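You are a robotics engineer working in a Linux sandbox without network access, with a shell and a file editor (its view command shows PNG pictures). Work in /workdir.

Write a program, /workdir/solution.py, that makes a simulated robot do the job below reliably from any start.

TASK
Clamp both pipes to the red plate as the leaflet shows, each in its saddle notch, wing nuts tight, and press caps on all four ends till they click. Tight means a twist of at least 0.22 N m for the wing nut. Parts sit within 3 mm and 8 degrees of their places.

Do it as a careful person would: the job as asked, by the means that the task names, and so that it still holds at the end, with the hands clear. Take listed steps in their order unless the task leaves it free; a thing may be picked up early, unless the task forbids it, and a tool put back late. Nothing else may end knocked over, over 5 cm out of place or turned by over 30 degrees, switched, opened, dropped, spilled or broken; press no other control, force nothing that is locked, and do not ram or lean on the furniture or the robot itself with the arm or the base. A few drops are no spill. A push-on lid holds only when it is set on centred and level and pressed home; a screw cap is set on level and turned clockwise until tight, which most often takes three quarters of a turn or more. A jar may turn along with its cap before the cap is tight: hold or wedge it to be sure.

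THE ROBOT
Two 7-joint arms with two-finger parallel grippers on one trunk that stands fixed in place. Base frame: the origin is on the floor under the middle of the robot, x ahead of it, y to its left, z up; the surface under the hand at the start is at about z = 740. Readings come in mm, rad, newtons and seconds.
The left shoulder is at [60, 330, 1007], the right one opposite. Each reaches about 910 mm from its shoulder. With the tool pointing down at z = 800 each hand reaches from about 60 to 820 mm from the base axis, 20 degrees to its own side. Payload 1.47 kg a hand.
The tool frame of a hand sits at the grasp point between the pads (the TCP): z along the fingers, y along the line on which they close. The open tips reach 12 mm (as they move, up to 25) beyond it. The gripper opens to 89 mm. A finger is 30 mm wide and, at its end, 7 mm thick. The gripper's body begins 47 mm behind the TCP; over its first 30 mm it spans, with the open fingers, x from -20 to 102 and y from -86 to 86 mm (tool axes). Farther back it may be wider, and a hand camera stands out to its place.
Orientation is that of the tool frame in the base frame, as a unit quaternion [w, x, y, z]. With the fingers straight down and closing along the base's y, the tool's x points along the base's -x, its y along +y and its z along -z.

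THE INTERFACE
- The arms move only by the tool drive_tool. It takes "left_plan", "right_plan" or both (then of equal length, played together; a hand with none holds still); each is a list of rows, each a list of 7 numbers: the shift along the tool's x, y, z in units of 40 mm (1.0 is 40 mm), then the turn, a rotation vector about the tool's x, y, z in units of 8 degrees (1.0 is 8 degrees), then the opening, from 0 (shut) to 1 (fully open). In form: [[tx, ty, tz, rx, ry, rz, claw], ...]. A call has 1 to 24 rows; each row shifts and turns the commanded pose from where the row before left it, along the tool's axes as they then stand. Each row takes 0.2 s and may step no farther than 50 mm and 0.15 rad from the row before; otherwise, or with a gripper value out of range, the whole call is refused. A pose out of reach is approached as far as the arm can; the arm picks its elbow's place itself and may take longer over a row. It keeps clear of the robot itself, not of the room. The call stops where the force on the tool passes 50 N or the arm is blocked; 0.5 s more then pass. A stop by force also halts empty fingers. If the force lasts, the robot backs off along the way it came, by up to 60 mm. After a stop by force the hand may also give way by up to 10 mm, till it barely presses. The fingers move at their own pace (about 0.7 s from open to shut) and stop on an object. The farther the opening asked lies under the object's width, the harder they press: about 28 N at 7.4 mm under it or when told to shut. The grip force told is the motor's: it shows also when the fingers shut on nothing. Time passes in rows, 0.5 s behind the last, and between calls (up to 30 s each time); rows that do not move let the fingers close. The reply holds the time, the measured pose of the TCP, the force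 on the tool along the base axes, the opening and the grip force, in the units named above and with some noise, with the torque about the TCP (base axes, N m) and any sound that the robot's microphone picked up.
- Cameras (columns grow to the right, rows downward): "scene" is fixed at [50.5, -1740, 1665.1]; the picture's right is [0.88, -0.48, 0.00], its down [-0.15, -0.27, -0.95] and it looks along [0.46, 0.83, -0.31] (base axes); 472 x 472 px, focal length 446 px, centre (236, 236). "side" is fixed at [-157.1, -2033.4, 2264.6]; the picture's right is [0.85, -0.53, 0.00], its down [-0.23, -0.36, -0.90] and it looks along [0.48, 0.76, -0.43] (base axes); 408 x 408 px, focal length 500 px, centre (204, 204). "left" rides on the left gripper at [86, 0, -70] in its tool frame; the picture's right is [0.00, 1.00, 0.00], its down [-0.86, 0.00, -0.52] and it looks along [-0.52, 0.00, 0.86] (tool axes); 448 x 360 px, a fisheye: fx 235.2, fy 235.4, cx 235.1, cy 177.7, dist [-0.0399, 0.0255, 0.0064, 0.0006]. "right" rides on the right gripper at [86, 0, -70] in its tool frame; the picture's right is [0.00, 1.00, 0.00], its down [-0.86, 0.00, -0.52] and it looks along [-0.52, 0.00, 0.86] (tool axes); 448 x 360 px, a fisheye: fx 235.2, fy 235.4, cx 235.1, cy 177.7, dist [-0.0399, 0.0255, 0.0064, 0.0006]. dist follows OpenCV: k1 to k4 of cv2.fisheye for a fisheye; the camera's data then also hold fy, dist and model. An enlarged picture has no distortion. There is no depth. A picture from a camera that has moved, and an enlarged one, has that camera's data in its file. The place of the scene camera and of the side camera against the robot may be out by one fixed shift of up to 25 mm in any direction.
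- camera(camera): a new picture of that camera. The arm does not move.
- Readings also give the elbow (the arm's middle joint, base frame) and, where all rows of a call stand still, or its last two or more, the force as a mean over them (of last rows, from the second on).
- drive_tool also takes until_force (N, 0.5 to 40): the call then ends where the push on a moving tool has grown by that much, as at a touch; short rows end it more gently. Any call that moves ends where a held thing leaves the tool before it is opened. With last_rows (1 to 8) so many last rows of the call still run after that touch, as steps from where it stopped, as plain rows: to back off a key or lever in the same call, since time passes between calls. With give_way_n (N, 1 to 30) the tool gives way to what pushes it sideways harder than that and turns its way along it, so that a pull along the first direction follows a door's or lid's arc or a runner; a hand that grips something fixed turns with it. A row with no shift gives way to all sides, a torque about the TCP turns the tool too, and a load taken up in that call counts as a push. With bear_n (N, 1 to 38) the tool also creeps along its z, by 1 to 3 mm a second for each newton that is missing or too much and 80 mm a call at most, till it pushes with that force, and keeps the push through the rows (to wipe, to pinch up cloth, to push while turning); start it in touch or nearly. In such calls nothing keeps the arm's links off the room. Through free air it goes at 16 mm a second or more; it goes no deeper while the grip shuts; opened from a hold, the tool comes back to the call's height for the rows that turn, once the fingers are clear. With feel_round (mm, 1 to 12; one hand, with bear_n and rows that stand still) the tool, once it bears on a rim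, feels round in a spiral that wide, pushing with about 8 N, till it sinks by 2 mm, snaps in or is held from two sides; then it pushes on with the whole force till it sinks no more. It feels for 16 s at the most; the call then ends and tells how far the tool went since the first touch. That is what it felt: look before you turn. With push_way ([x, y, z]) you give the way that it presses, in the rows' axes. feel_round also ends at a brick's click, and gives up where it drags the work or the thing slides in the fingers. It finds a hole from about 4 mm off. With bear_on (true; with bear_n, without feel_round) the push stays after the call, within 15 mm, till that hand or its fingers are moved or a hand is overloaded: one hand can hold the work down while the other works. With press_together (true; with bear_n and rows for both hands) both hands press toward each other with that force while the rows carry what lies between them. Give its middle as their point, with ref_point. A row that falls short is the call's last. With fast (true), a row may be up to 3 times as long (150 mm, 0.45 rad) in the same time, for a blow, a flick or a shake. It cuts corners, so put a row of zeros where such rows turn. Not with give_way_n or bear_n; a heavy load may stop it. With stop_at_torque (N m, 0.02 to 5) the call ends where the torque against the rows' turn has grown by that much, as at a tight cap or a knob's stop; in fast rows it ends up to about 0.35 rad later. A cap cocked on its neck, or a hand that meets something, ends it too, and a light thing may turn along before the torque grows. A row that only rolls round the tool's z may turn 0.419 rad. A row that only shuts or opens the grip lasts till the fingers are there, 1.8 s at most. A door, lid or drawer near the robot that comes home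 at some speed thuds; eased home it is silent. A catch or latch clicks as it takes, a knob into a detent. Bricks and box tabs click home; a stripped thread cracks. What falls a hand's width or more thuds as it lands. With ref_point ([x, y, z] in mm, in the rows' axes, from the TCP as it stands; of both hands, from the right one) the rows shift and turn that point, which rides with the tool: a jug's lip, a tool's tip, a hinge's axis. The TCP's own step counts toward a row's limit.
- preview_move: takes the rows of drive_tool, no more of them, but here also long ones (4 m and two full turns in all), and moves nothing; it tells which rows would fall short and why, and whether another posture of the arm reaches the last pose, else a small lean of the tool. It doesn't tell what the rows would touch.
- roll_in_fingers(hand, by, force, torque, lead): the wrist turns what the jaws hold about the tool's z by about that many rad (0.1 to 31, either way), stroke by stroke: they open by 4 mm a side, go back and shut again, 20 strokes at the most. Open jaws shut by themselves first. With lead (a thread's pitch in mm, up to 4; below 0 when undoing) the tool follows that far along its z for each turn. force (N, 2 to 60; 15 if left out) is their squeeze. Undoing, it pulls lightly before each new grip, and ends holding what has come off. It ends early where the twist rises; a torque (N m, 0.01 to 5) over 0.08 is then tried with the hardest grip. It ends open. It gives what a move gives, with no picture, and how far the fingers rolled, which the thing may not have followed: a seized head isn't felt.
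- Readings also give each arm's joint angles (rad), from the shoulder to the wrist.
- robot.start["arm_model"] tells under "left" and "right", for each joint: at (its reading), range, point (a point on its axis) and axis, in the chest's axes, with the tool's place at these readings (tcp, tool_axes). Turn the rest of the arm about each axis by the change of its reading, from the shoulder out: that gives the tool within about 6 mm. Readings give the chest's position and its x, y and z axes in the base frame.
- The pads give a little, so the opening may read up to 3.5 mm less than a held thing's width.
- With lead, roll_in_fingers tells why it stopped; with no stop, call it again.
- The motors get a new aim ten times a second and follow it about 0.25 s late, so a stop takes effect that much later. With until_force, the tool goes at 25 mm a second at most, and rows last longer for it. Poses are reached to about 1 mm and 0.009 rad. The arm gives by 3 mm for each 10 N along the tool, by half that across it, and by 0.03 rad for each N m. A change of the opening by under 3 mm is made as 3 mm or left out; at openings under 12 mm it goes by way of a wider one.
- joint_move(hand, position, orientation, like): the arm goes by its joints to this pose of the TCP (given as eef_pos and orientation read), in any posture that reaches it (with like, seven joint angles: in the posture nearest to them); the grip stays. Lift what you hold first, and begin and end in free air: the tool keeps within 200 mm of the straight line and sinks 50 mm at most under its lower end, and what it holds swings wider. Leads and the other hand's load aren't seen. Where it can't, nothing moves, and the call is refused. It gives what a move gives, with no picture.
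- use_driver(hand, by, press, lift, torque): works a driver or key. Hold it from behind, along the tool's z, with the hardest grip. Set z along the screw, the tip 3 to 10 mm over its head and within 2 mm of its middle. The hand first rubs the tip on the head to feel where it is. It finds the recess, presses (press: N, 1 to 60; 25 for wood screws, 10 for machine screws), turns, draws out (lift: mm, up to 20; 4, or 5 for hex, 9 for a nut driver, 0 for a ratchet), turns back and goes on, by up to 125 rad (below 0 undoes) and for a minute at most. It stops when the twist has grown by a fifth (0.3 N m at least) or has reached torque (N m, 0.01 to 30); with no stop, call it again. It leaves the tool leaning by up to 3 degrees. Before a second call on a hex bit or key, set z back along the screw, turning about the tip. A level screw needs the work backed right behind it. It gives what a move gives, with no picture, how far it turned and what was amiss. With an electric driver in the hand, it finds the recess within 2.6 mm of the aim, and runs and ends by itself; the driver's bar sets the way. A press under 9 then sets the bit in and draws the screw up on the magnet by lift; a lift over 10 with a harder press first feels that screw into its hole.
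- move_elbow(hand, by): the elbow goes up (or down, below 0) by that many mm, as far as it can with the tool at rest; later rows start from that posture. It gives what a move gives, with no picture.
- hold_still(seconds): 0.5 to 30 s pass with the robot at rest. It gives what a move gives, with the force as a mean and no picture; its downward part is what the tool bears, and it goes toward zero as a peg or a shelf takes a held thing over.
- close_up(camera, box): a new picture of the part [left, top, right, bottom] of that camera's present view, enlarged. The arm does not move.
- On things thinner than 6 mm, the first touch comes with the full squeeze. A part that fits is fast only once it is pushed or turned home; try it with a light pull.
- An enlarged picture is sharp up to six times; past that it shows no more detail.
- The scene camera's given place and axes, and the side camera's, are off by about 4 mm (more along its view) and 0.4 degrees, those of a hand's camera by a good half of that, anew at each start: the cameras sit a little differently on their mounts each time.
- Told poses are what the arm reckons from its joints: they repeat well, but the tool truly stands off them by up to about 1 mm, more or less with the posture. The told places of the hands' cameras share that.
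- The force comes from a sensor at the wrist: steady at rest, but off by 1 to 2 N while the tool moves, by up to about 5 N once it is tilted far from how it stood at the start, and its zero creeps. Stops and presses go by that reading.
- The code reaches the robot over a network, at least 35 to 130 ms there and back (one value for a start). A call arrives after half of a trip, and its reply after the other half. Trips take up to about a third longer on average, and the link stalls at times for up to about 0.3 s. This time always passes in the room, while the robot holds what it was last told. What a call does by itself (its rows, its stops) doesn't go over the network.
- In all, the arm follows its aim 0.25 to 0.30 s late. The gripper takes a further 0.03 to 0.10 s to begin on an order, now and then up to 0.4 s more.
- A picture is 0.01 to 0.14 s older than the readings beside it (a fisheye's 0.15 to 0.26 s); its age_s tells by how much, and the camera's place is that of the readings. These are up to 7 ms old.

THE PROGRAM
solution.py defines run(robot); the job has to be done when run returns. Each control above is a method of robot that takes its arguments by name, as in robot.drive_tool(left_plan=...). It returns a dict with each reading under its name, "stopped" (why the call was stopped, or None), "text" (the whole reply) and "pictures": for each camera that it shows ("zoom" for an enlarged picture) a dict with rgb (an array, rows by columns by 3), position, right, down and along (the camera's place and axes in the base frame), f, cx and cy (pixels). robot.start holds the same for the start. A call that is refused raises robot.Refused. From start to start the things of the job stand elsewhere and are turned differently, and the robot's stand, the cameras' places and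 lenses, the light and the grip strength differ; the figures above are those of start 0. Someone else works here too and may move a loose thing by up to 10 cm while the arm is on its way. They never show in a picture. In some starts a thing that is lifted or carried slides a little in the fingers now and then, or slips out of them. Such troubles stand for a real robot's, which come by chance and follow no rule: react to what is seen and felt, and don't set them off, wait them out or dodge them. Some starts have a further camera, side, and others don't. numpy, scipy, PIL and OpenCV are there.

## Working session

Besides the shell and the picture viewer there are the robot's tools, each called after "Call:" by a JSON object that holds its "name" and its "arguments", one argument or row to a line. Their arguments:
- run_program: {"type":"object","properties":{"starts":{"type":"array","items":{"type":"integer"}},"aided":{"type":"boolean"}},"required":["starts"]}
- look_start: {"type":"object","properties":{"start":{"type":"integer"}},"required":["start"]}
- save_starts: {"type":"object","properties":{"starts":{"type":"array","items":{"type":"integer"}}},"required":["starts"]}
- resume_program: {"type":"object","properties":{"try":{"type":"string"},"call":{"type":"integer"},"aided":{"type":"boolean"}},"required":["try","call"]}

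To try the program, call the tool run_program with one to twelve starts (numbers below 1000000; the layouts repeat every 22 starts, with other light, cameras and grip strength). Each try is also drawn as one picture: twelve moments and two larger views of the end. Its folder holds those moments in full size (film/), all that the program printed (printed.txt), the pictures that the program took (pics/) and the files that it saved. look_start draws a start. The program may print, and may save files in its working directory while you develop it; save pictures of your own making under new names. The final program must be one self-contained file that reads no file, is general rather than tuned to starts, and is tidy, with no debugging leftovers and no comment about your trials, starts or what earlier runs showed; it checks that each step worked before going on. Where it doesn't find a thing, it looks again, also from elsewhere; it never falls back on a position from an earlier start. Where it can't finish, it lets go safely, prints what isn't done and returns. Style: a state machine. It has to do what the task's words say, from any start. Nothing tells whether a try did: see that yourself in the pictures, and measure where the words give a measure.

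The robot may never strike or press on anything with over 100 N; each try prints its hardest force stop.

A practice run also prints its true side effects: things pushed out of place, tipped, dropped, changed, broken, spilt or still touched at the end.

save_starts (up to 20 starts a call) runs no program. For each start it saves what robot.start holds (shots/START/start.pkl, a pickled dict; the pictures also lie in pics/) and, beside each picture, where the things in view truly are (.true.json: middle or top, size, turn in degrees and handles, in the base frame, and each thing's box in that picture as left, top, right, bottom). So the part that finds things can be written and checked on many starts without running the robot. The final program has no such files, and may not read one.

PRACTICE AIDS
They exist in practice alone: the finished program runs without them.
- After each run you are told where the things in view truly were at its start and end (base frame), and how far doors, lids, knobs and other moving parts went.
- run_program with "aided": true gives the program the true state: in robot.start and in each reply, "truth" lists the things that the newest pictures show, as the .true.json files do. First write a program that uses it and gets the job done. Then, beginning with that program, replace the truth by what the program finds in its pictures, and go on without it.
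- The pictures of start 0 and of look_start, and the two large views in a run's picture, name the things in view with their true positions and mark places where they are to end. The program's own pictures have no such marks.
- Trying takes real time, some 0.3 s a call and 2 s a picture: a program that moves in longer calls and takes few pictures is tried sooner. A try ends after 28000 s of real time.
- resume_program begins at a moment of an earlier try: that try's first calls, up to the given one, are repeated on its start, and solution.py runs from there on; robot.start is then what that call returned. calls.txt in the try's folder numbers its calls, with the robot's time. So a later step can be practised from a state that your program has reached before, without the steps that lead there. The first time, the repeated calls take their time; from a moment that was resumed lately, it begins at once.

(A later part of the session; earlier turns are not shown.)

```bash
cd /workdir; cat src/g_job.py
```

```text
# ---------------------------------------------------------------- the job

# The doubt in a part's shift and turn; for a held part, the third figure is along the line of sight.
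ON_ITS_STUD = (1, 1, 4, 1e-6, 1e-6, 0.3)
HELD_FAST = (2, 0.3, 0.05, 1e-6, 1e-6, 1e-6)
SLIPPED = (5, 0.5, 2, 0.01, 0.1, 0.01)

WOUND_UP = 125 * DEG
TIGHT = 0.45        # N m
PATIENCE = 30       # how often one step may be planned anew


class Job:
    """The state machine. Each state is a method that returns the name of the next one."""

    def __init__(self, robot):
        self.bench = Bench(robot)
        self.steps = [CLEAR_THE_WAY] + STEPS
        self.skipped = []
        self.effort = self.troubles = self.surveys = self.strokes = 0
        self.traces = {kind: [] for kind in KINDS}      # where parts went missing
        self.arm = self.bench.left
        self.part = None        # the part that is being worked on
        self.move = None        # what is being done with it
        self.held = None        # its pose in the tool's frame, while it is in the fingers
        self.width = 0.0        # the opening read when it was taken
        self.sought = None      # the kind of part that has gone missing
        self.clicked = False    # whether the cap of this step has clicked

    def run(self):
        state = 'set_up'
        while state != 'end':
            state = self.advance(state)
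        for kind, place in self.skipped + self.steps:
            if kind:
                print(f'Not done: the {kind.name} at y = {at(place)[1]:.0f} mm on the plate')

    def advance(self, state):
        self.effort += state in ('set_up', 'choose', 'recover')
        try:
            return getattr(self, state)()
        except Exception as trouble:
            print(f'{state}: {trouble}')
            dev_trace(trouble)
            self.troubles += 1
            if state == 'set_up':
                return state if self.effort < 4 else 'end'
            return 'recover' if state != 'finish' and self.effort < PATIENCE + 5 else 'end'

    @property
    def place(self):
        """Where the part of the present step belongs, as the working arm reckons."""
        return self.arm.plate @ self.steps[0].place

    def missing(self, kind):
        return len(self.bench.parts(kind)) < sum(step.kind is kind for step in self.steps)

    # ---- finding and taking a part

    def set_up(self):
        bench, height = self.bench, 160 + 15 * self.effort
        for arm in bench.arms:
            arm.unwind()
        bench.acquaint(bench.left, height)
        bench.left.move(bench.left.home)
        bench.left.unwind()
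        bench.acquaint(bench.right, height)
        bench.locate_leaflet(bench.right)
        for traces in self.traces.values():
            traces += [carry(bench.plate, (-80, y, 0)) for y in (-90, 90)]
        return 'survey'

    def survey(self):
        self.surveys += 1
        self.bench.survey(self.surveys - 1)
        return 'survey' if self.surveys == 1 and any(map(self.missing, KINDS)) else 'choose'

    def choose(self):
        """Pick the next part and what to do with it."""
        bench, self.part = self.bench, None
        if not self.steps:
            return 'finish'
        if self.effort > PATIENCE:
            return 'give_up'
        kind, place = self.steps[0]
        parts = bench.parts(kind) if kind else list(filter(bench.in_the_way, bench.loose))
        if not parts and not kind:
            return 'next_step'
        if not parts:
            raise Trouble(f'no {kind.name} was found')
        target = at(bench.plate @ place if kind else bench.plate)
        for part in sorted(parts, key=lambda part: (not part.view, norm(part.middle - target))):
            self.part, self.arm, planner = part, bench.nearest_arm(part.middle), Planner(bench, part, place)
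            for move in planner.moves():
                self.move, self.arm = move, move.holds[0].arm
                if not part.seen_by(self.arm) or self.arm.parked:
                    return 'inspect'
                if planner.within_joint_limits(move):
                    return 'take'
            if not part.view:
                return 'inspect'
        raise Trouble(f'no grip on the {self.part.kind.name} was found')

    def inspect(self):
        """Measure the part from close above, with the arm that is to take it."""
        bench, arm, part, kind = self.bench, self.arm, self.part, self.part.kind
        bench.overlook(arm, part.middle + (kind.view_ahead, 0, 0), kind.view_height + max(0, at(part.pose)[2] - bench.table - 20))
        if part.view:
            guesses = [arm.plate @ inv(part.view.arm.plate) @ part.pose]
        else:
            bench.notice(arm.look(), close=True)
            part = min(bench.loose, key=lambda other: norm(other.middle - self.part.middle), default=None)
            if part is None or part.kind is not kind or norm(part.middle - self.part.middle) > 25:
                raise Trouble(f'the {kind.name} is not where it was')
            self.part, guesses = part, kind.variants(part.pose)
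        view = arm.zoom(corners(kind.marks, part.pose))
        fits = [fit(kind.marks, [view], pose, ON_A_LEVEL) for pose in guesses]
        pose, support = max(fits, key=lambda entry: entry[1])
        dev_note('inspect', kind.name, *[entry[1] for entry in fits])
        if support < 0.3:
            raise Trouble(f'the {kind.name} does not look like one from close by')
        part.pose, part.view = pose, view
        return 'choose'

    def take(self):
        bench, part, kind = self.bench, self.part, self.part.kind
        bench.call(self.arm)
        for arm, grip, slack, _ in self.move.holds:
            bench.travel(arm, part.pose @ grip.tool @ shift(z=-STAND_OFF), opening=grip.width + slack)
            if arm is self.arm and not self.look_again():
                return 'choose'
            tool = arm.plate @ inv(self.arm.plate) @ part.pose @ grip.tool
            arm.move(tool @ shift(z=-24))
            met = arm.feel(24 * tool[:3, 2], 7, 4) > 2
            if not met:
                arm.grip(max(0.0, grip.width - 12))
            if met or not arm.holds(grip.width, 8 if tilt(part.pose) > UPRIGHT else 0):
                bench.failed_grips.append(tool)
                raise Trouble(f'the fingers met something on their way to the {kind.name}' if met else
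                              f'the fingers closed to {arm.opening:.0f} mm and do not hold the {kind.name}')
        self.arm.partner = self.move.holds[1].arm if len(self.move.holds) > 1 else None
        self.held, self.width = inv(self.arm.aim) @ part.pose, self.arm.opening
        bench.loose.remove(part)
        if kind not in PIPES:
            self.arm.move(self.arm.aim @ shift(z=-20), step=10)
        return self.move.state

    def look_again(self):
        """With the fingers just before the part, a second view fixes its pose. Returns whether the plan stands."""
        part, kind = self.part, self.part.kind
        view = self.arm.zoom(corners(kind.marks, part.pose))
        pose, _ = fit(kind.marks, [part.view, view], part.pose, (3, 3, 2, 1e-6, 1e-6, 0.1), (3, 1.5, 1))
        dev_note('again', kind.name, pose, part.pose, agreement(kind.marks, view, pose, 1), agreement(kind.marks, part.view, pose, 1))
        if agreement(kind.marks, view, pose, 1) < 0.3:
            raise Trouble(f'the {kind.name} no longer lies as it was seen')
        wrong_way = kind is CAP and not CAP.right_way_round(view, pose)
        part.pose = pose @ turn(z=np.pi * wrong_way)
        return not wrong_way

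    # ---- with a part in the fingers

    def holders(self):
        return [hold.arm for hold in self.move.holds if hold.arm.holds(self.width, 8 * (self.part.kind is NUT))]

    def bring(self, pose):
        """Carry the part to a pose in free air."""
        self.bench.travel(self.arm, pose @ inv(self.held), carry(self.held, self.part.kind.cloud[::10]))
        if len(self.holders()) < len(self.move.holds):
            raise Trouble(f'the {self.part.kind.name} has slipped out of the fingers')

    def examine(self):
        """See how the part sits in the fingers; it may have slid or turned between the pads."""
        arm, kind = self.arm, self.part.kind
        view = arm.zoom(corners(kind.marks, arm.aim @ self.held))
        if view.shows(corners(kind.marks, view.tool @ self.held), 0).mean() < 0.4:
            return
        x, _, z = kind.middle(self.held) - at(arm.mount)
        pads = shift(z=18) @ turn(y=np.arctan2(x, z))
        marks = [shape.moved(inv(pads) @ self.held) for shape in kind.marks]
        for slack, reaches, most, enough in ((HELD_FAST, (2, 1, 1), 1.5, 0.6), (SLIPPED, (7, 4, 2, 1, 1), 12, 0.45)):
            moved, support = fit(marks, [view], view.tool @ pads, slack, reaches, view.tool @ pads)
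            distance, angle = gap(moved, view.tool @ pads)
            dev_note('held', kind.name, inv(view.tool) @ moved, pads, support)
            if support > enough and distance < most and angle < 10 * DEG:
                self.held = inv(view.tool) @ moved @ inv(pads) @ self.held
                return
        if kind not in PIPES:
            raise Trouble(f'the {kind.name} has turned in the fingers')

    def put(self, *poses, step=10.0):
        self.arm.move(*(pose @ inv(self.held) for pose in poses), step=step)

    def height_over(self, pose):
        return at(self.arm.aim @ self.held)[2] - at(pose)[2]

    def let_go(self, pose):
        """Open the fingers and draw them up, leaving the part in that pose."""
        arms = [hold.arm for hold in self.move.holds]
        self.part.pose, self.part.view, self.held, self.arm.partner = pose, None, None, None
        for arm in arms:
            arm.grip(arm.opening + 9)
        for arm in arms:
            arm.move(raised(arm.aim, 45), step=15)

    def set_down(self):
        arm, kind = self.arm, self.part.kind
        self.bring(raised(self.move.goal, 16))
        if not arm.feel((0, 0, -12), 6, 3):
            dev_note('left', arm.feel((0, 0, -8), 2.5, 1))
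        self.let_go(kind.settled(self.move.goal))
        self.bench.loose.append(self.part)
        if tilt(arm.aim @ DOWN) > 40 * DEG:
            self.bench.park(arm)
        return 'choose'

    def slide(self):
        self.put(raised(self.move.goal, 1.5), step=6)
        self.put(self.move.goal)
        self.let_go(self.move.goal)
        self.bench.loose.append(self.part)
        return 'choose'

    def slip_on(self):
        """Lower a saddle or a cover over its stud."""
        arm, goal = self.arm, self.move.goal
        height = STUD_TOP - at(self.steps[0].place)[2]
        self.bring(raised(goal, height + 10))
        self.examine()
        self.put(raised(goal, height + 2))
        left = arm.feel((0, 0, -9), 4, 1)
        dev_note('enter', left, arm.reading('contact_force'))
        if left > 2:
            arm.press(10, feel_round=3)
        left = arm.feel((0, 0, -self.height_over(goal) - 3), 9, 4)
        dev_note('seat', left - 3, arm.reading('contact_force'))
        if self.height_over(goal) > 3:
            raise Trouble(f'the {self.part.kind.name} sticks {self.height_over(goal):.0f} mm above its seat')
        self.let_go(goal)
        return 'check'

    def lay_pipe(self):
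        """Both hands carry the outer pipe level; one hand carries the inner pipe tipped and folds it down."""
        arm, hold, goal = self.arm, self.move.holds[0], self.move.goal
        if arm.partner:
            self.bring(raised(goal, 50))
            self.examine()
            self.put(raised(goal, 12))
        else:
            if tilt(arm.aim @ self.held) < PIPE_TILT - 8 * DEG:
                self.put(*(raised(pose, 2) for pose in swung_up(hold, arm.aim @ self.held)))
            self.bring(raised(swung_up(hold, goal)[-1], 45))
            self.examine()
            self.put(*(raised(pose, 1) for pose in swung_up(hold, goal)[::-1]), raised(goal, 5))
        left = arm.feel((0, 0, -self.height_over(goal) - 4), 7, 2)
        dev_note('seat', left - 4)
        self.let_go(goal)
        return 'check'

    # ---- the wing nuts

    def start_nut(self):
        """Set the nut on its stud and turn it on as far as the wrist goes."""
        arm, goal = self.arm, self.move.goal
        goal = goal @ turn(z=WOUND_UP - arm.twist(goal @ inv(self.held)))
        self.bring(raised(goal, 12))
        self.examine()
        self.put(raised(goal, 2))
        left = arm.feel((0, 0, -11), 3, 1)
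        dev_note('nut touch', left)
        if left > 6:
            arm.press(8, feel_round=3)
        if self.height_over(goal) > -1.5:
            raise Trouble('the wing nut does not go onto its stud')
        held, self.held, self.strokes = self.held, None, 0
        axis = shift(*at(arm.aim @ held))
        arm.follow([axis @ turn(z=-angle) @ inv(axis) @ arm.aim for angle in np.linspace(0, 2 * WOUND_UP, 36)], bear_n=4)
        arm.aim = arm.measured()
        self.part.pose = arm.aim @ held
        return 'screw'

    def wings_grip(self):
        """The tool's pose on the wings from which the wrist can make half a turn."""
        return min((self.part.pose @ grip.tool for grip in NUT.grips(self.part.pose)),
                   key=lambda tool: abs(self.arm.twist(tool) - np.pi / 2))

    def reach_nut(self):
        """Go back to a nut that sits on its stud."""
        self.part.pose, self.strokes = NUT.settled(self.part.pose), 0
        self.bench.hover(self.arm, raised(self.wings_grip(), 20))
        return 'screw'

    def screw(self):
        """Half a turn: let go of the wings, swing back, grip them again and turn."""
        arm, nut = self.arm, self.part
        arm.grip(50)
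        guess = shift(*at(self.place)[:2], at(nut.pose)[2]) @ turn(z=heading(nut.pose))
        nut.pose, support = fit(NUT.marks, [arm.zoom(corners(NUT.marks, guess))], guess, ON_ITS_STUD)
        height, tool = at(nut.pose)[2] - at(self.place)[2], self.wings_grip()
        self.strokes += 1
        if support < 0.4 or self.strokes > 30:
            raise Trouble('the wing nut does not run down its stud')
        arm.roll(arm.twist(arm.aim) - arm.twist(tool))
        arm.move(tool)
        arm.grip(0)
        bearing_down = {'bear_n': 4} if height > 7.9 else {}
        free = arm.roll(np.pi, step=0.41 if height > 2.2 else 0.14, stop_at_torque=0.3, **bearing_down)
        if self.strokes < 3 or not free: dev_note('stroke', self.strokes, height, support, nut.pose, guess)
        if bearing_down:
            arm.aim = arm.measured()
        nut.pose = arm.aim @ inv(tool) @ nut.pose
        if not free and height > 2.5:
            raise Trouble(f'the wing nut binds {height:.0f} mm above the cover plate')
        return 'screw' if free else 'tighten'

    def tighten(self):
        arm, nut = self.arm, self.part
        for _ in range(12):
            arm.roll(4 * DEG, step=0.04)
            dev_note(arm.reading('ft_torque')[2], arm.opening)
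            if arm.reading('ft_torque')[2] > (TIGHT if arm.opening < 7 else TIGHT / 1.5):
                nut.pose = shift(*at(self.place)) @ turn(z=heading(arm.aim) + np.pi / 2)
                arm.grip(34)
                arm.move(raised(arm.aim, 45), step=15)
                return 'check'
        raise Trouble('the wing nut does not get tight')

    # ---- the caps

    def start_cap(self):
        """Push the cap onto the end of its pipe, as hard as the fingers' hold on it allows."""
        arm, guess = self.arm, self.move.goal @ shift(-CAP_HOME)
        self.bring(self.move.goal @ shift(-21))
        self.examine()
        seen, support = fit([HEXAGON], [arm.zoom(corners([HEXAGON], guess))], guess, (2, 2, 0.1, 1e-6, 1e-6, 1e-6), (3, 1.5, 1))
        dev_note('hexagon', seen, guess, support)
        goal = (seen if support > 0.5 else guess) @ shift(CAP_HOME)
        self.put(goal @ shift(-14, 0, -0.4))
        self.clicked = arm.shove(goal[:3, 0], 14, 16)
        dev_note('started', arm.aim @ self.held, goal)
        if at(inv(goal) @ arm.aim @ self.held)[0] < -7:
            self.put(goal @ shift(-21))
            raise Trouble('the cap does not go onto the pipe')
        self.let_go(goal)
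        return 'press_cap'

    def press_cap(self):
        """Push the cap home from behind with the shut fingers, until it clicks."""
        arm, cap = self.arm, shift(*at(self.part.pose)) @ turn(z=heading(self.place))
        for depth in (7, 10, 4):
            if not self.clicked:
                tool = min((cap @ grasp((-33, 0, 0), yaw, 0, depth).tool for yaw in (np.pi, 0)), key=arm.strain)
                self.bench.travel(arm, tool, opening=0)
                self.clicked = arm.shove(cap[:3, 0], 42, 14)
                arm.move(tool, step=5)
        if not self.clicked:
            raise Trouble('the cap does not click')
        self.part.pose = cap
        return 'check'

    # ---- checking, and what follows on trouble

    def sits(self, pose, leeway=(3, 3, 4)):
        """Whether a part in that pose is in the place of the present step."""
        off = inv(self.place) @ pose
        angle = tilt(off) if self.part.kind is NUT else norm(rotvec(off))
        return (np.abs(at(off)) < leeway).all() and min(angle, np.pi - angle) < 6 * DEG

    def check(self):
        arm, part, kind = self.arm, self.part, self.part.kind
        self.bench.overlook(arm, part.middle + (kind.view_ahead, 0, 0), kind.view_height + 40)
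        pose, support = fit(kind.marks, [arm.zoom(corners(kind.marks, part.pose))], part.pose, ON_A_LEVEL)
        dev_note('check', kind.name, pose, self.place, support)
        if support < 0.3 or not self.sits(pose, (5, 3, 4) if kind is CAP else (3, 3, 4)):
            raise Trouble(f'the {kind.name} is not in its place')
        return 'next_step'

    def next_step(self):
        if self.steps.pop(0).kind:
            self.bench.mounted.append(self.part)
        self.part, self.clicked, self.effort, self.troubles = None, False, 0, 0
        return 'choose'

    def recover(self):
        """Put down what is still in the fingers, draw both hands back, and find out how things lie."""
        bench, part = self.bench, self.part
        if self.held is not None:
            holders = self.holders()
            if len(holders) == len(self.move.holds) and self.move.state not in ('set_down', 'slide') and self.move.goal is not part.pose:
                back = Move(self.move.holds, part.pose, 'lay_pipe' if part.kind in PIPES else 'set_down')
                self.move = back if part.kind in PIPES else next(Planner(bench, part).relays(back.holds), back)
                return self.move.state
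            part.pose, self.held = self.arm.aim @ self.held, None
            if len(holders) < 2:
                self.arm.partner = None
            for arm in holders[:1]:
                arm.feel((0, 0, min(-1, bench.table + 2 - lowest(arm.aim, arm.opening))), 6, 4)
        self.arm.partner = None
        for arm in bench.arms:
            bench.retire(arm)
        self.sought, self.part = part.kind if part else self.steps[0].kind if self.steps else None, None
        if part:
            bench.loose = [other for other in bench.loose if other is not part]
            self.traces[part.kind].append(part.middle)
        return 'choose' if self.effort > PATIENCE else 'search' if self.sought else 'survey'

    def search(self):
        """Look for a missing part round where it was: first as it would lie on a level, then anyhow, then everywhere."""
        bench, kind, traces = self.bench, self.sought, self.traces[self.sought]
        traces.insert(0, traces.pop())
        near = np.r_[traces[0][:2], bench.table + 30]
        self.arm = bench.nearest_arm(near)
        in_place = kind is self.steps[0].kind and norm((kind.middle(self.place) - near)[:2]) < 50
        if self.troubles % 2 and not in_place:
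            bench.overlook(self.arm, near + (90, 0, 0), 335)
            bench.notice(self.arm.look(), [kind])
            if not self.missing(kind):
                return 'choose'
        self.part = bench.find(kind, near, [self.place] * in_place)
        if self.part is None:
            return 'survey'
        dev_note('found', kind.name, self.part.pose)
        if in_place and self.sits(self.part.pose, {NUT: (4, 4, 17), CAP: (16, 4, 4)}.get(kind, (3, 3, 4))):
            return {NUT: 'reach_nut', CAP: 'press_cap'}.get(kind, 'next_step')
        bench.loose.append(self.part)
        return 'choose'

    def give_up(self):
        """The job goes on without a cap, but not without any other part."""
        self.skipped.append(self.steps.pop(0))
        self.clicked, self.effort = False, 0
        return 'choose' if self.skipped[-1].kind in (None, CAP) else 'finish'

    def finish(self):
        for arm in self.bench.arms:
            self.bench.retire(arm)
        return 'end'


def run(robot):
    Job(robot).run()
```

```bash
cd /workdir; cat my/ed.py my/tl.py my/mont.py; ls runs/025_start1 | head -40; ls runs/025_start1/pics | head -30; ls runs/025_start1/pics | wc -l; grep -n "mouth" runs/025_start*/printed.txt | head -60
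```

```text
def sub(p,*pairs):
    p='/workdir/src/'+p; s=open(p).read()
    for a,b in zip(pairs[::2],pairs[1::2]):
        assert s.count(a)==1,(p,a,s.count(a))
        s=s.replace(a,b)
    open(p,'w').write(s)
def between(p,a,b,new):
    p='/workdir/src/'+p; s=open(p).read()
    assert s.count(a)==1,(p,a,s.count(a))
    i=s.index(a); j=len(s) if b is None else s.index(b,i+1)
    open(p,'w').write(s[:i]+new+s[j:])
import sys,cv2,numpy as np
# usage: tl.py run:tile,tile ... -> my/a.png
ims=[]
for a in sys.argv[1:]:
    run,ts=a.split(':')
    for t in ts.split(','):
        r=t.split('-')
        for t in range(int(r[0]),int(r[-1])+1):
            M=cv2.imread(f'/workdir/runs/{run}/tiles{t//20:02d}.png');w=360
            r_,c=divmod(t%20,5); ims.append(M[r_*w:(r_+1)*w,c*w:(c+1)*w])
cols=min(5,len(ims))
while len(ims)%cols: ims.append(np.zeros_like(ims[0]))
cv2.imwrite('/workdir/my/a.png',np.vstack([np.hstack(ims[i:i+cols]) for i in range(0,len(ims),cols)]))
import sys,cv2,numpy as np
def mont(files,cols,out,scale=1.0,labels=None):
    ims=[cv2.imread(f) if isinstance(f,str) else f for f in files]
    ims=[cv2.resize(i,None,fx=scale,fy=scale,interpolation=cv2.INTER_CUBIC if scale>1 else cv2.INTER_AREA) for i in ims]
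    h=max(i.shape[0] for i in ims);w=max(i.shape[1] for i in ims)
    rows=(len(ims)+cols-1)//cols
    M=np.zeros((rows*h,cols*w,3),np.uint8)
    for k,i in enumerate(ims):
        r,c=divmod(k,cols);M[r*h:r*h+i.shape[0],c*w:c*w+i.shape[1]]=i
        if labels: cv2.putText(M,str(labels[k]),(c*w+4,r*h+16),0,0.55,(0,255,255),2)
    cv2.imwrite(out,M)
if __name__=='__main__':
    out=sys.argv[1];cols=int(sys.argv[2]);scale=float(sys.argv[3]);fs=sys.argv[4:]
    mont(fs,cols,out,scale,[f.split('/')[-1][:-4] if 'shots' not in f else f.split('/')[1]+f.split('_')[-1][:-4] for f in fs])
calls.txt
film
film.png
job0062.pkl
job0065.pkl
job0081.pkl
job0084.pkl
job0096.pkl
job0099.pkl
job0116.pkl
job0119.pkl
job0139.pkl
job0144.pkl
job0160.pkl
job0165.pkl
job0191.pkl
job0194.pkl
job0210.pkl
job0217.pkl
job0234.pkl
job0237.pkl
job0250.pkl
job0255.pkl
job0271.pkl
job0276.pkl
job0292.pkl
job0297.pkl
job0388.pkl
job0391.pkl
job0405.pkl
job0408.pkl
job0502.pkl
job0506.pkl
job0552.pkl
job0556.pkl
job0574.pkl
job0578.pkl
job0582.pkl
job0586.pkl
job0590.pkl
000_left.json
000_left.png
000_right.json
000_right.png
000_scene.json
000_scene.png
000_side.json
000_side.png
006_left.json
006_left.png
009_zoom.json
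009_zoom.png
011_zoom.json
011_zoom.png
014_zoom.json
014_zoom.png
016_zoom.json
016_zoom.png
021_zoom.json
021_zoom.png
024_zoom.json
024_zoom.png
029_right.json
029_right.png
032_zoom.json
032_zoom.png
034_zoom.json
034_zoom.png
037_zoom.json
037_zoom.png
386
runs/025_start1/printed.txt:127:    mouth 1.00 0.42
runs/025_start1/printed.txt:166:    mouth 1.00 0.18
runs/025_start1/printed.txt:169:    mouth 1.00 0.17
runs/025_start1/printed.txt:172:    mouth 1.00 0.21
runs/025_start1/printed.txt:175:    mouth 1.00 0.17
runs/025_start1/printed.txt:178:    mouth 1.00 0.33
runs/025_start1/printed.txt:181:    mouth 1.00 0.17
runs/025_start1/printed.txt:184:    mouth 1.00 0.23
runs/025_start1/printed.txt:187:    mouth 1.00 0.15
runs/025_start1/printed.txt:190:    mouth 1.00 0.21
runs/025_start1/printed.txt:193:    mouth 1.00 0.17
runs/025_start1/printed.txt:196:    mouth 1.00 0.28
runs/025_start1/printed.txt:199:    mouth 1.00 0.15
runs/025_start1/printed.txt:202:    mouth 1.00 0.31
runs/025_start1/printed.txt:205:    mouth 1.00 0.13
runs/025_start1/printed.txt:208:    mouth 1.00 0.21
runs/025_start1/printed.txt:211:    mouth 1.00 0.17
runs/025_start1/printed.txt:214:    mouth 1.00 0.17
runs/025_start1/printed.txt:217:    mouth 1.00 0.15
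runs/025_start1/printed.txt:220:    mouth 1.00 0.19
runs/025_start1/printed.txt:223:    mouth 1.00 0.17
runs/025_start1/printed.txt:226:    mouth 1.00 0.21
runs/025_start1/printed.txt:229:    mouth 1.00 0.21
runs/025_start1/printed.txt:232:    mouth 1.00 0.22
runs/025_start1/printed.txt:235:    mouth 1.00 0.17
runs/025_start1/printed.txt:238:    mouth 1.00 0.22
runs/025_start1/printed.txt:241:    mouth 1.00 0.14
runs/025_start1/printed.txt:244:    mouth 1.00 0.27
runs/025_start1/printed.txt:248:    mouth 1.00 0.17
runs/025_start1/printed.txt:251:    mouth 1.00 0.29
runs/025_start1/printed.txt:254:    mouth 1.00 0.15
runs/025_start1/printed.txt:257:    mouth 1.00 0.21
runs/025_start1/printed.txt:260:    mouth 1.00 0.17
runs/025_start1/printed.txt:263:    mouth 1.00 0.21
runs/025_start1/printed.txt:266:    mouth 1.00 0.14
runs/025_start1/printed.txt:269:    mouth 1.00 0.26
runs/025_start1/printed.txt:272:    mouth 1.00 0.17
runs/025_start1/printed.txt:275:    mouth 1.00 0.35
runs/025_start1/printed.txt:278:    mouth 1.00 0.14
runs/025_start1/printed.txt:281:    mouth 1.00 0.23
runs/025_start1/printed.txt:284:    mouth 1.00 0.15
runs/025_start1/printed.txt:287:    mouth 1.00 0.19
runs/025_start1/printed.txt:290:    mouth 1.00 0.15
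runs/025_start1/printed.txt:293:    mouth 1.00 0.21
runs/025_start1/printed.txt:296:    mouth 1.00 0.17
runs/025_start1/printed.txt:299:    mouth 1.00 0.31
runs/025_start1/printed.txt:302:    mouth 1.00 0.19
runs/025_start1/printed.txt:305:    mouth 1.00 0.21
runs/025_start1/printed.txt:308:    mouth 1.00 0.15
runs/025_start1/printed.txt:311:    mouth 1.00 0.21
runs/025_start1/printed.txt:314:    mouth 1.00 0.17
runs/025_start1/printed.txt:317:    mouth 1.00 0.19
runs/025_start1/printed.txt:320:    mouth 1.00 0.15
runs/025_start1/printed.txt:323:    mouth 1.00 0.21
runs/025_start1/printed.txt:326:    mouth 1.00 0.17
runs/025_start1/printed.txt:329:    mouth 1.00 0.26
runs/025_start1/printed.txt:332:    mouth 1.00 0.14
runs/025_start1/printed.txt:335:    mouth 1.00 0.18
runs/025_start1/printed.txt:339:    mouth 1.00 0.17
runs/025_start1/printed.txt:342:    mouth -1.00 0.22
```

```bash
cd /workdir; sed -n 118,170p runs/025_start1/printed.txt; for s in 0 2 3 4 6 7 19; do echo == $s; grep -n -B3 -A14 "start_cap" runs/025_start$s/printed.txt | cut -c1-170 | head -70; done
```

```text
    0.22 4.00
    0.26 4.50
    0.42 4.50
    0.43 4.50
    0.50 4.50
    check wing nut d [-0.12 -0.07 -0.48] r [   0.     -0.   -172.28] 0.93
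    inspect cap 0.82
[507 t103] take cap [ 500. -366.  760.] tilt 0 [('r', 21, 14, 0.5)] > start_cap [422.  56. 782.] tilt 0
    again cap d [ 0.03  0.04 -0.42] r [ 0.   -0.    0.07] 1.00 0.97
    mouth 1.00 0.42
[513 t105] start_cap 
    held cap d [0.56 0.03 0.5 ] r [-0.  0.  0.] 0.75
    hexagon d [-1.77 -0.09  0.03] r [ 0. -0.  0.] 1.00
    shove [0. 0. 0.] [0. 0. 0.] 
    shove [ 3.2 -0.1 -0.3] [-0.6  0.2  0.3] 
    shove [ 3.6 -0.1 -0.7] [-6.8 -0.7  0.5] 
    shove [ 5.2  0.1 -2.5] [-9.2 -1.4 -1.4] 
    shove [ 9.3 -0.2 -1.7] [-8.2 -1.5  0. ] 
    shove [ 9.5 -0.2 -1.8] [-13.5  -3.    2.2] 
    shove [ 9.7 -0.3 -2.1] [-14.7  -2.6   2.4] 
    started d [-3.96 -0.5  -2.59] r [-0.  0. -0.]
[528 t107] press_cap 
    shove [0. 0. 0.] [0. 0. 0.] 
    shove [ 4.3 -0.5 -0.2] [-0.6 -0.4  0. ] 
    shove [ 8.7 -0.3 -0.4] [-0.6 -0.3 -0.2] 
    shove [12.4 -0.1 -0.4] [-0.1 -0.4  0. ] 
    shove [15.9  0.2 -0.2] [-1.2 -0.4  0.3] 
    shove [0. 0. 0.] [0. 0. 0.] 
    shove [ 3.2  0.6 -0.1] [-0.7  0.  -0.2] 
    shove [ 7.5  0.3 -0.2] [-0.7 -0.2 -0.3] 
    shove [11.3  0.3 -0.3] [-0.3 -0.4 -0.2] 
    shove [15.4 -0.1 -0.2] [-0.6  0.   0. ] 
    shove [0. 0. 0.] [0. 0. 0.] 
    shove [4.1 0.3 0.2] [ 0.2 -0.4 -0.3] 
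    shove [ 8.4 -0.1  0.1] [0.3 0.2 0.1] 
    shove [12.1 -0.3 -0.2] [ 0.   0.1 -0.1] 
    shove [15.6  0.4  0.3] [ 0.2 -0.3  0.1] 
press_cap: the cap does not click
[552 t107] recover 
[556 t107] search 
    seek 0.01 0.01 0.01
    fits 0.16
    seek 0.75 0.74 0.73
    seek 0.75 0.75 0.75
    fits 0.94 0.94 0.94 0.47 0.46 0.94 0.95 0.46
    found cap [325.21  62.98 751.58] rv [   6.4     0.16 -177.06]
[575 t134] take cap [325.  63. 752.] tilt 4 [('l', 21, 14, 2.0)] > start_cap [420.  55. 785.] tilt 0
    again cap d [ 0.02  0.1  -0.01] r [ 0.    0.   -0.82] 1.00 1.00
    mouth 1.00 0.18
[579 t136] take cap [325.  63. 752.] tilt 4 [('l', 21, 14, 0.0)] > start_cap [420.  55. 785.] tilt 0
    again cap d [ 0.24 -0.02  0.44] r [ 0.   -0.    0.04] 1.00 1.00
    mouth 1.00 0.17
[583 t138] take cap [325.  63. 752.] tilt 4 [('l', 21, 14, 2.1)] > start_cap [420.  55. 785.] tilt 0
== 0
== 2
== 3
== 4
121-    0.48 4.50
122-    check wing nut d [ 0.42  0.2  -0.12] r [  -0.      0.   -177.66] 0.97
123-    inspect cap 0.82
124:[504 t104] take cap [ 507. -321.  761.] tilt 0 [('r', 21, 14, 0.0)] > start_cap [520.  55. 783.] tilt 0
125-    again cap d [ 0.01 -0.05 -0.94] r [-0.   -0.   -0.02] 1.00 0.91
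126-    mouth 1.00 0.31
127:[507 t106] take cap [ 507. -321.  760.] tilt 0 [('r', 21, 14, 0.5)] > start_cap [520.  55. 783.] tilt 0
128-    again cap d [-0.01  0.06  0.12] r [-0.   -0.    0.01] 1.00 0.97
129-    mouth -1.00 0.32
130:[513 t108] start_cap 
131-    held cap d [0.16 0.01 0.18] r [ 0.  0. -0.] 0.95
132-    hexagon d [ 0.38 -0.3   0.03] r [ 0. -0.  0.] 0.68
133-    shove [0. 0. 0.] [0. 0. 0.] 
134-    shove [ 0.3  0.6 -0.8] [-6.1 -1.5  2.5] 
135-    shove [ 0.5  0.7 -0.9] [-10.6  -2.8   3.2] 
136-    shove [ 0.7  0.9 -1. ] [-13.7  -3.5   2.8] 
137-    shove [ 0.8  0.9 -1. ] [-15.2  -2.2   1.5] 
138-    started d [-14.35   1.97  -1.32] r [ 0.  0. -0.]
139:start_cap: the cap does not go onto the pipe
140-[525 t110] recover 
141-[525 t110] set_down 
142-    left 3.83
143-    inspect cap 0.90
144:[535 t111] take cap [466. -20. 753.] tilt 0 [('r', 21, 14, 0.0)] > start_cap [520.  55. 783.] tilt 0
145-    again cap d [-0.01  0.05 -1.42] r [-0.   -0.   -0.01] 1.00 0.97
146-    mouth 1.00 0.29
147:[538 t113] take cap [466. -20. 752.] tilt 0 [('r', 21, 14, 0.0)] > start_cap [520.  55. 783.] tilt 0
148-    again cap d [-0.06 -0.1  -0.24] r [-0.   -0.    0.02] 1.00 0.96
149-    mouth -1.00 0.27
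150:[544 t115] start_cap 
151-    held cap d [0.47 0.   0.52] r [ 0.  0. -0.] 0.97
152-    hexagon d [ 0.46 -0.34  0.03] r [ 0. -0. -0.] 0.70
153-    shove [0. 0. 0.] [0. 0. 0.] 
154-    shove [-0.2  0.6 -0.9] [-6.1 -2.8  2.9] 
155-    shove [ 0.1  0.6 -0.9] [-11.4  -2.9   2.4] 
156-    shove [ 0.2  0.6 -0.9] [-12.2  -2.4   2.5] 
157-    shove [ 0.9  0.6 -1. ] [-15.1  -3.2   3.3] 
158-    started d [-14.25   1.9   -1.06] r [-0. -0. -0.]
159:start_cap: the cap does not go onto the pipe
160-[556 t117] recover 
161-[556 t117] set_down 
162-    left 4.19
163-    inspect cap 0.86
164:[566 t118] take cap [466. -20. 753.] tilt 0 [('r', 21, 14, 0.0)] > start_cap [520.  55. 783.] tilt 0
165-    again cap d [-0.04 -0.04 -1.96] r [-0.   -0.   -0.01] 1.00 0.83
166-    mouth 1.00 0.32
167:[569 t120] take cap [466. -20. 751.] tilt 0 [('r', 21, 14, 0.0)] > start_cap [520.  55. 783.] tilt 0
168-    again cap d [-0.04  0.05  0.02] r [-0. -0. -0.] 1.00 0.87
169-    mouth -1.00 0.27
170:[575 t122] start_cap 
171-    held cap d [0.11 0.01 0.13] r [ 0.  0. -0.] 0.93
172-    hexagon d [ 0.98 -0.32  0.05] r [ 0. -0. -0.] 0.69
173-    shove [0. 0. 0.] [0. 0. 0.] 
174-    shove [0.2 0.2 0. ] [-6.2 -1.6  1.6] 
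175-    shove [ 0.4  0.7 -0.5] [-12.5  -3.8   3.6] 
176-    shove [ 0.5  0.7 -0.5] [-14.1  -2.7   2.6] 
177-    started d [-15.     1.48  -1.49] r [ 0. -0. -0.]
178:start_cap: the cap does not go onto the pipe
179-STOP 586 recover steps left 4 skipped 0
== 6
127-    0.53 4.40
128-    check wing nut d [ 0.11  0.02 -0.21] r [ -0.     0.   173.93] 0.94
129-    inspect cap 0.82
130:[513 t107] take cap [ 435. -428.  760.] tilt 0 [('r', 21, 14, 0.1)] > start_cap [471. -44. 783.] tilt 0
131-    again cap d [ 0.01  0.15 -1.03] r [ 0.   -0.    0.04] 1.00 0.86
132-    mouth 1.00 0.31
133:[516 t109] take cap [ 435. -428.  759.] tilt 0 [('r', 21, 14, 1.2)] > start_cap [471. -44. 783.] tilt 0
134-    again cap d [-0.02 -0.12 -0.24] r [ 0. -0.  0.] 1.00 0.84
135-    mouth -1.00 0.25
136:[522 t111] start_cap 
137-    held cap d [-0.18  0.04 -0.18] r [ 0.  0. -0.] 0.98
138-    hexagon d [0.64 0.47 0.03] r [-0. -0.  0.] 0.68
139-    shove [0. 0. 0.] [0. 0. 0.] 
140-    shove [ 0.2  0.4 -0.3] [-6.9 -2.1  0.9] 
141-    shove [ 0.3  0.5 -0.3] [-12.4  -1.7   3.3] 
142-    shove [ 0.3  0.5 -0.3] [-14.8  -2.2   4.4] 
143-    started d [-15.13  -0.93  -2.27] r [0. 0. 0.]
144:start_cap: the cap does not go onto the pipe
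145-[535 t113] recover 
146-[535 t113] set_down 
147-    left 3.73
148-    inspect cap 0.99
149:[547 t114] take cap [416.  -1. 755.] tilt 0 [('l', 21, 14, 0.0)] > start_cap [471. -44. 784.] tilt 0
150-    again cap d [-0.07 -0.14 -1.83] r [-0.   -0.    0.05] 1.00 0.99
151-    mouth 1.00 0.27
152:[550 t116] take cap [416.  -1. 753.] tilt 0 [('l', 21, 14, 0.0)] > start_cap [471. -44. 784.] tilt 0
153-    again cap d [-0.08  0.02 -0.45] r [-0.   -0.   -0.03] 1.00 0.95
154-    mouth -1.00 0.26
155:[556 t118] start_cap 
156-    held cap d [-0.5  -0.11 -0.52] r [0. 0. 0.] 0.89
157-    hexagon d [1.11 0.54 0.03] r [ 0. -0. -0.] 0.67
158-    short [-2.25 -1.4  -1.86] 0.48 [-4.4  0.5  0.1] [-0.08  0.72  0.97  1.9  -0.74  0.94 -1.89]
159-    shove [0. 0. 0.] [0. 0. 0.] 
160-    shove [0.1 0.  0.1] [-5.5  2.2  2.4] 
161-    shove [ 0.3 -0.2  0. ] [-12.    4.2   4.3] 
162-    shove [ 0.4 -0.2  0. ] [-13.7   4.1   3. ] 
163-    shove [ 0.5 -0.1  0.1] [-14.4   1.2   0.7] 
164-    started d [-15.95  -1.19  -1.46] r [-0. -0.  0.]
165:start_cap: the cap does not go onto the pipe
166-[572 t120] recover 
167-[572 t120] set_down 
168-    left 4.17
169-    inspect cap 0.96
170:[583 t121] take cap [418.  -1. 755.] tilt 0 [('l', 21, 14, 0.0)] > start_cap [471. -44. 784.] tilt 0
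171-    again cap d [-0.13  0.1  -2.59] r [-0.   -0.    0.02] 1.00 0.86
172-    mouth 1.00 0.35
173:[589 t123] start_cap 
174-    held cap d [ 0.37 -0.05  0.34] r [ 0. -0.  0.] 0.80
175-    hexagon d [-0.24  0.58 -0.  ] r [ 0. -0. -0.] 0.99
176-    shove [0. 0. 0.] [0. 0. 0.] 
177-    shove [3.4 0.2 0.2] [-3.   1.7  2. ] 
178-    shove [3.8 0.1 0. ] [-6.8  1.4  2.4] 
179-    shove [10.   0.2  0.4] [-2.8 -1.4 -0.6] 
180-    shove [11.3 -0.1  0.5] [-7.9  1.1  1.9] 
181-    shove [13.3  0.1  1. ] [-9.2  0.9  2.7] 
182-    shove [15.   0.   1.2] [-11.7   1.5   3.7] 
183-    shove [15.3 -0.1  1.2] [-15.4   2.5   5.4] 
184-    started d [ 1.37 -1.17 -0.28] r [0. 0. 0.]
185-[604 t125] press_cap 
186-    shove [0. 0. 0.] [0. 0. 0.] 
187-    shove [ 4.5 -0.2 -0.2] [-0.1  0.  -0.1] 
--
193-    shove [ 8.  -0.1  0.3] [-29.    3.9   5.4] snap
194-    check cap d [-0.09  0.63  1.34] r [ 0.    0.   -0.24] 0.84
195-    inspect cap 0.82
196:[624 t127] take cap [ 438. -472.  761.] tilt 0 [('r', 21, 14, 0.7)] > start_cap [471. -84. 783.] tilt 0
197-    again cap d [-0.    0.15 -1.05] r [ 0.   -0.   -0.01] 1.00 0.86
198-    mouth 1.00 0.24
199:[627 t129] take cap [ 438. -472.  759.] tilt 0 [('r', 21, 14, 0.4)] > start_cap [471. -84. 783.] tilt 0
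200-    again cap d [-0.04 -0.06 -0.59] r [ 0.   -0.    0.01] 1.00 0.82
== 7
== 19
```

```bash
cd /workdir; ls runs/025_start6/pics | grep png | awk -F_ '$1>505' | tr '\n' ' '; sed -n 186,260p runs/025_start6/printed.txt | cut -c1-150; python3 my/tl.py 025_start6:107-126
```

```text
507_zoom.png 514_zoom.png 520_zoom.png 526_zoom.png 532_zoom.png 539_zoom.png 545_zoom.png 558_zoom.png 560_right.png 561_zoom.png 564_zoom.png 567_zoom.png 576_zoom.png 577_zoom.png 596_left.png 597_zoom.png 600_zoom.png 603_zoom.png 610_zoom.png 611_zoom.png 633_left.png 634_zoom.png 637_zoom.png 643_zoom.png 644_zoom.png 669_zoom.png 674_right.png 676_zoom.png 679_zoom.png 682_zoom.png 689_zoom.png 690_zoom.png 708_left.png 709_zoom.png 712_zoom.png 716_zoom.png 723_zoom.png 724_zoom.png 741_left.png 742_zoom.png 745_zoom.png 748_zoom.png 756_zoom.png 757_zoom.png     shove [0. 0. 0.] [0. 0. 0.] 
    shove [ 4.5 -0.2 -0.2] [-0.1  0.  -0.1] 
    shove [ 6.3  0.1 -0.2] [-4.1  1.4  1.5] 
    shove [ 6.4  0.  -0.3] [-8.5  2.3  3.4] 
    shove [ 6.7 -0.1 -0.2] [-14.5   3.4   4.7] 
    shove [ 6.9  0.  -0.1] [-20.4   4.6   5.8] 
    shove [ 7.2 -0.1  0.1] [-24.4   3.4   5.3] 
    shove [ 8.  -0.1  0.3] [-29.    3.9   5.4] snap
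    check cap d [-0.09  0.63  1.34] r [ 0.    0.   -0.24] 0.84
    inspect cap 0.82
[624 t127] take cap [ 438. -472.  761.] tilt 0 [('r', 21, 14, 0.7)] > start_cap [471. -84. 783.] tilt 0
    again cap d [-0.    0.15 -1.05] r [ 0.   -0.   -0.01] 1.00 0.86
    mouth 1.00 0.24
[627 t129] take cap [ 438. -472.  759.] tilt 0 [('r', 21, 14, 0.4)] > start_cap [471. -84. 783.] tilt 0
    again cap d [-0.04 -0.06 -0.59] r [ 0.   -0.    0.01] 1.00 0.82
    mouth -1.00 0.26
[633 t131] start_cap 
    held cap d [0.02 0.05 0.02] r [ 0. -0. -0.] 0.99
    hexagon d [1.4  0.42 0.05] r [ 0. -0.  0.] 0.69
    shove [0. 0. 0.] [0. 0. 0.] 
    shove [ 0.2  0.2 -0.3] [-6.1 -0.7  1. ] 
    shove [ 0.3  0.5 -1.2] [-12.1  -1.1   3.4] 
    shove [ 0.5  0.6 -1.7] [-14.1  -0.2   1.5] 
    started d [-15.09  -0.25  -2.79] r [ 0.  0. -0.]
start_cap: the cap does not go onto the pipe
[645 t133] recover 
[645 t133] set_down 
    left 3.43
    inspect cap 0.96
[657 t134] take cap [416.  -1. 755.] tilt 0 [('l', 21, 14, 0.0)] > start_cap [471. -84. 784.] tilt 0
    again cap d [-0.07 -0.   -2.11] r [-0.   -0.    0.02] 1.00 0.89
    mouth 1.00 0.31
[660 t136] take cap [416.  -1. 753.] tilt 0 [('l', 21, 14, 0.0)] > start_cap [471. -84. 784.] tilt 0
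    again cap d [-0.06 -0.07 -0.06] r [-0.   -0.    0.02] 1.00 0.92
    mouth -1.00 0.26
[666 t138] start_cap 
    held cap d [ 0.31 -0.08  0.35] r [-0.  0.  0.] 0.99
    hexagon d [0.93 0.55 0.  ] r [0. 0. 0.] 0.63
    shove [0. 0. 0.] [0. 0. 0.] 
    shove [ 0.1 -0.3 -0.2] [-6.3  2.   1.7] 
    shove [ 0.2 -0.7 -0.2] [-9.5  2.   1. ] 
    shove [ 0.4 -1.1 -0.5] [-13.8   1.8   1.8] 
    shove [ 0.4 -1.2 -0.5] [-15.1   1.6   1. ] 
    started d [-14.83  -2.77  -2.1 ] r [0. 0. 0.]
start_cap: the cap does not go onto the pipe
[679 t140] recover 
[679 t140] set_down 
    left 3.90
    inspect cap 1.00
[689 t141] take cap [416.  -2. 754.] tilt 0 [('l', 21, 14, 0.0)] > start_cap [471. -84. 784.] tilt 0
    again cap d [-0.05 -0.02 -1.78] r [-0.   -0.    0.04] 1.00 0.99
    mouth 1.00 0.30
[692 t143] take cap [416.  -2. 753.] tilt 0 [('l', 21, 14, 0.0)] > start_cap [471. -84. 784.] tilt 0
    again cap d [-0.07 -0.06 -0.17] r [-0.   -0.   -0.01] 1.00 1.00
    mouth -1.00 0.25
[698 t145] start_cap 
    held cap d [ 0.5  -0.05  0.55] r [ 0.  0. -0.] 0.99
    hexagon d [ 0.89  0.23 -0.  ] r [0. 0. 0.] 0.63
    shove [0. 0. 0.] [0. 0. 0.] 
    shove [ 0.1 -0.8 -0.1] [-5.1  1.6  0.4] 
    shove [ 0.2 -1.  -0.3] [-9.9  0.7  1.3] 
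    shove [ 0.4 -1.7 -0.7] [-13.3   2.1   2.1] 
    shove [ 0.5 -2.  -0.9] [-15.3   1.5   1.4] 
    started d [-14.49  -3.11  -2.89] r [ 0.  0. -0.]
start_cap: the cap does not go onto the pipe
STOP 711 recover steps left 3 skipped 0
```

View /workdir/my/a.png

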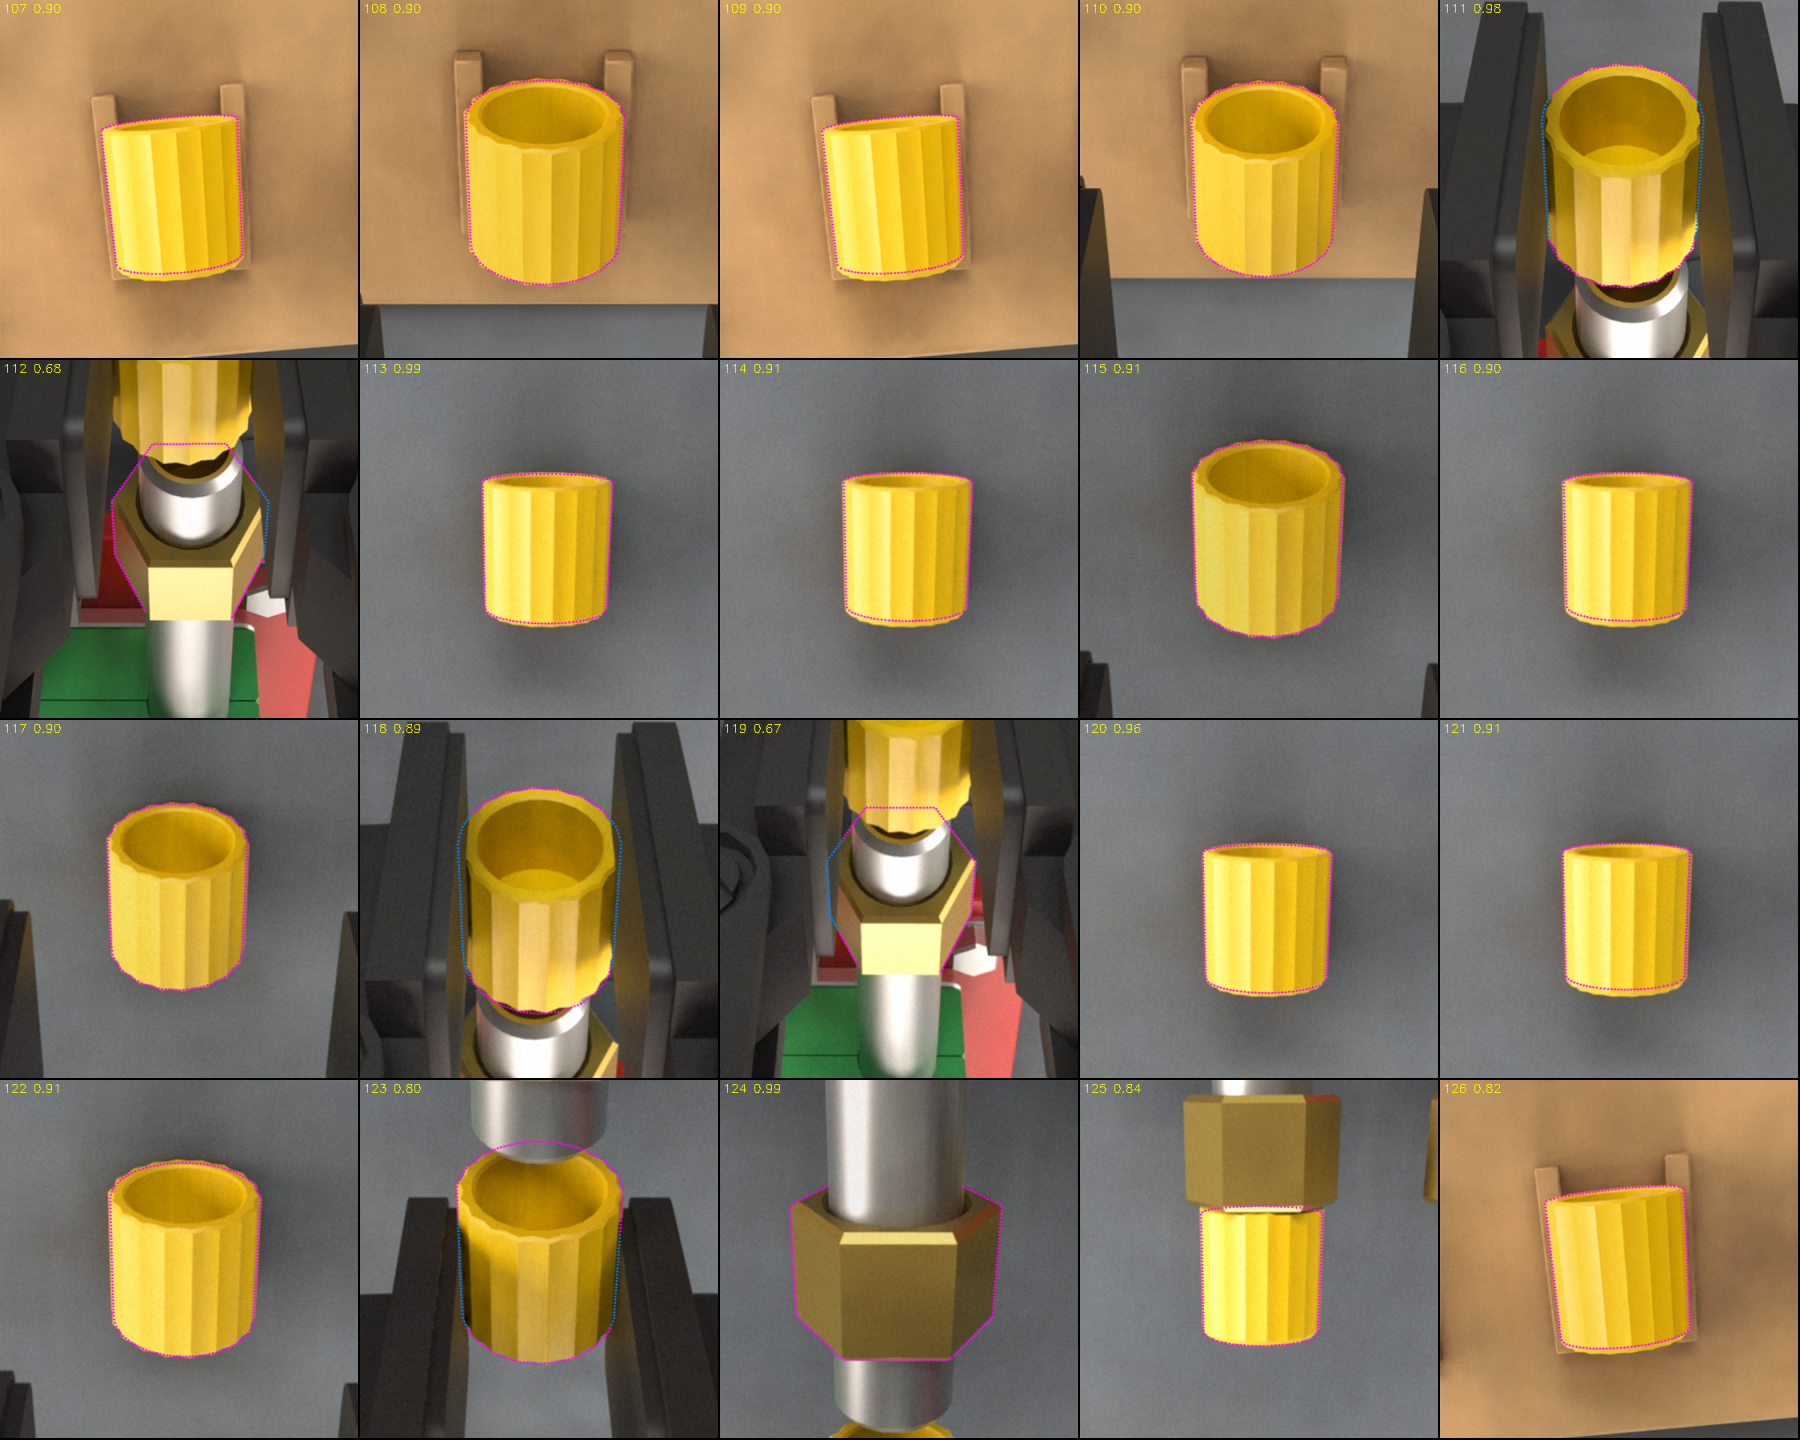

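```bash
cd /workdir; ls runs; grep -l "shove" runs/*/printed.txt; for f in $(grep -l "started" runs/02[0-4]*/printed.txt runs/01*/printed.txt); do echo == $f; grep -B12 "started" $f | grep -E "shove|started|hexagon|held cap" | cut -c1-90 | head -44; done | head -230
```

```text
001_start0
003_start0
004_start0
005_start0
006_start0
007_start0
008_start0
008_start1
008_start5
009_start0
009_start1
009_start17
009_start19
010_start0
010_start1
010_start17
010_start19
011_start0
012_start0
013_start0
013_start1
013_start10
013_start11
013_start2
013_start3
013_start4
013_start5
013_start6
013_start7
013_start8
013_start9
014_start0
014_start10
014_start13
014_start17
014_start19
014_start2
014_start3
014_start4
014_start6
014_start7
014_start8
014_start9
015_start0
015_start1
015_start3
016_start0
016_start1
016_start3
017_start0
017_start1
017_start3
017_start4
018_start0
019_start0
020_start0
021_start0
022_start0
023_start0
024_start0
024_start1
024_start2
024_start3
024_start4
024_start5
024_start6
024_start7
025_start0
025_start1
025_start19
025_start2
025_start3
025_start4
025_start6
025_start7
runs/025_start1/printed.txt
runs/025_start4/printed.txt
runs/025_start6/printed.txt
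```

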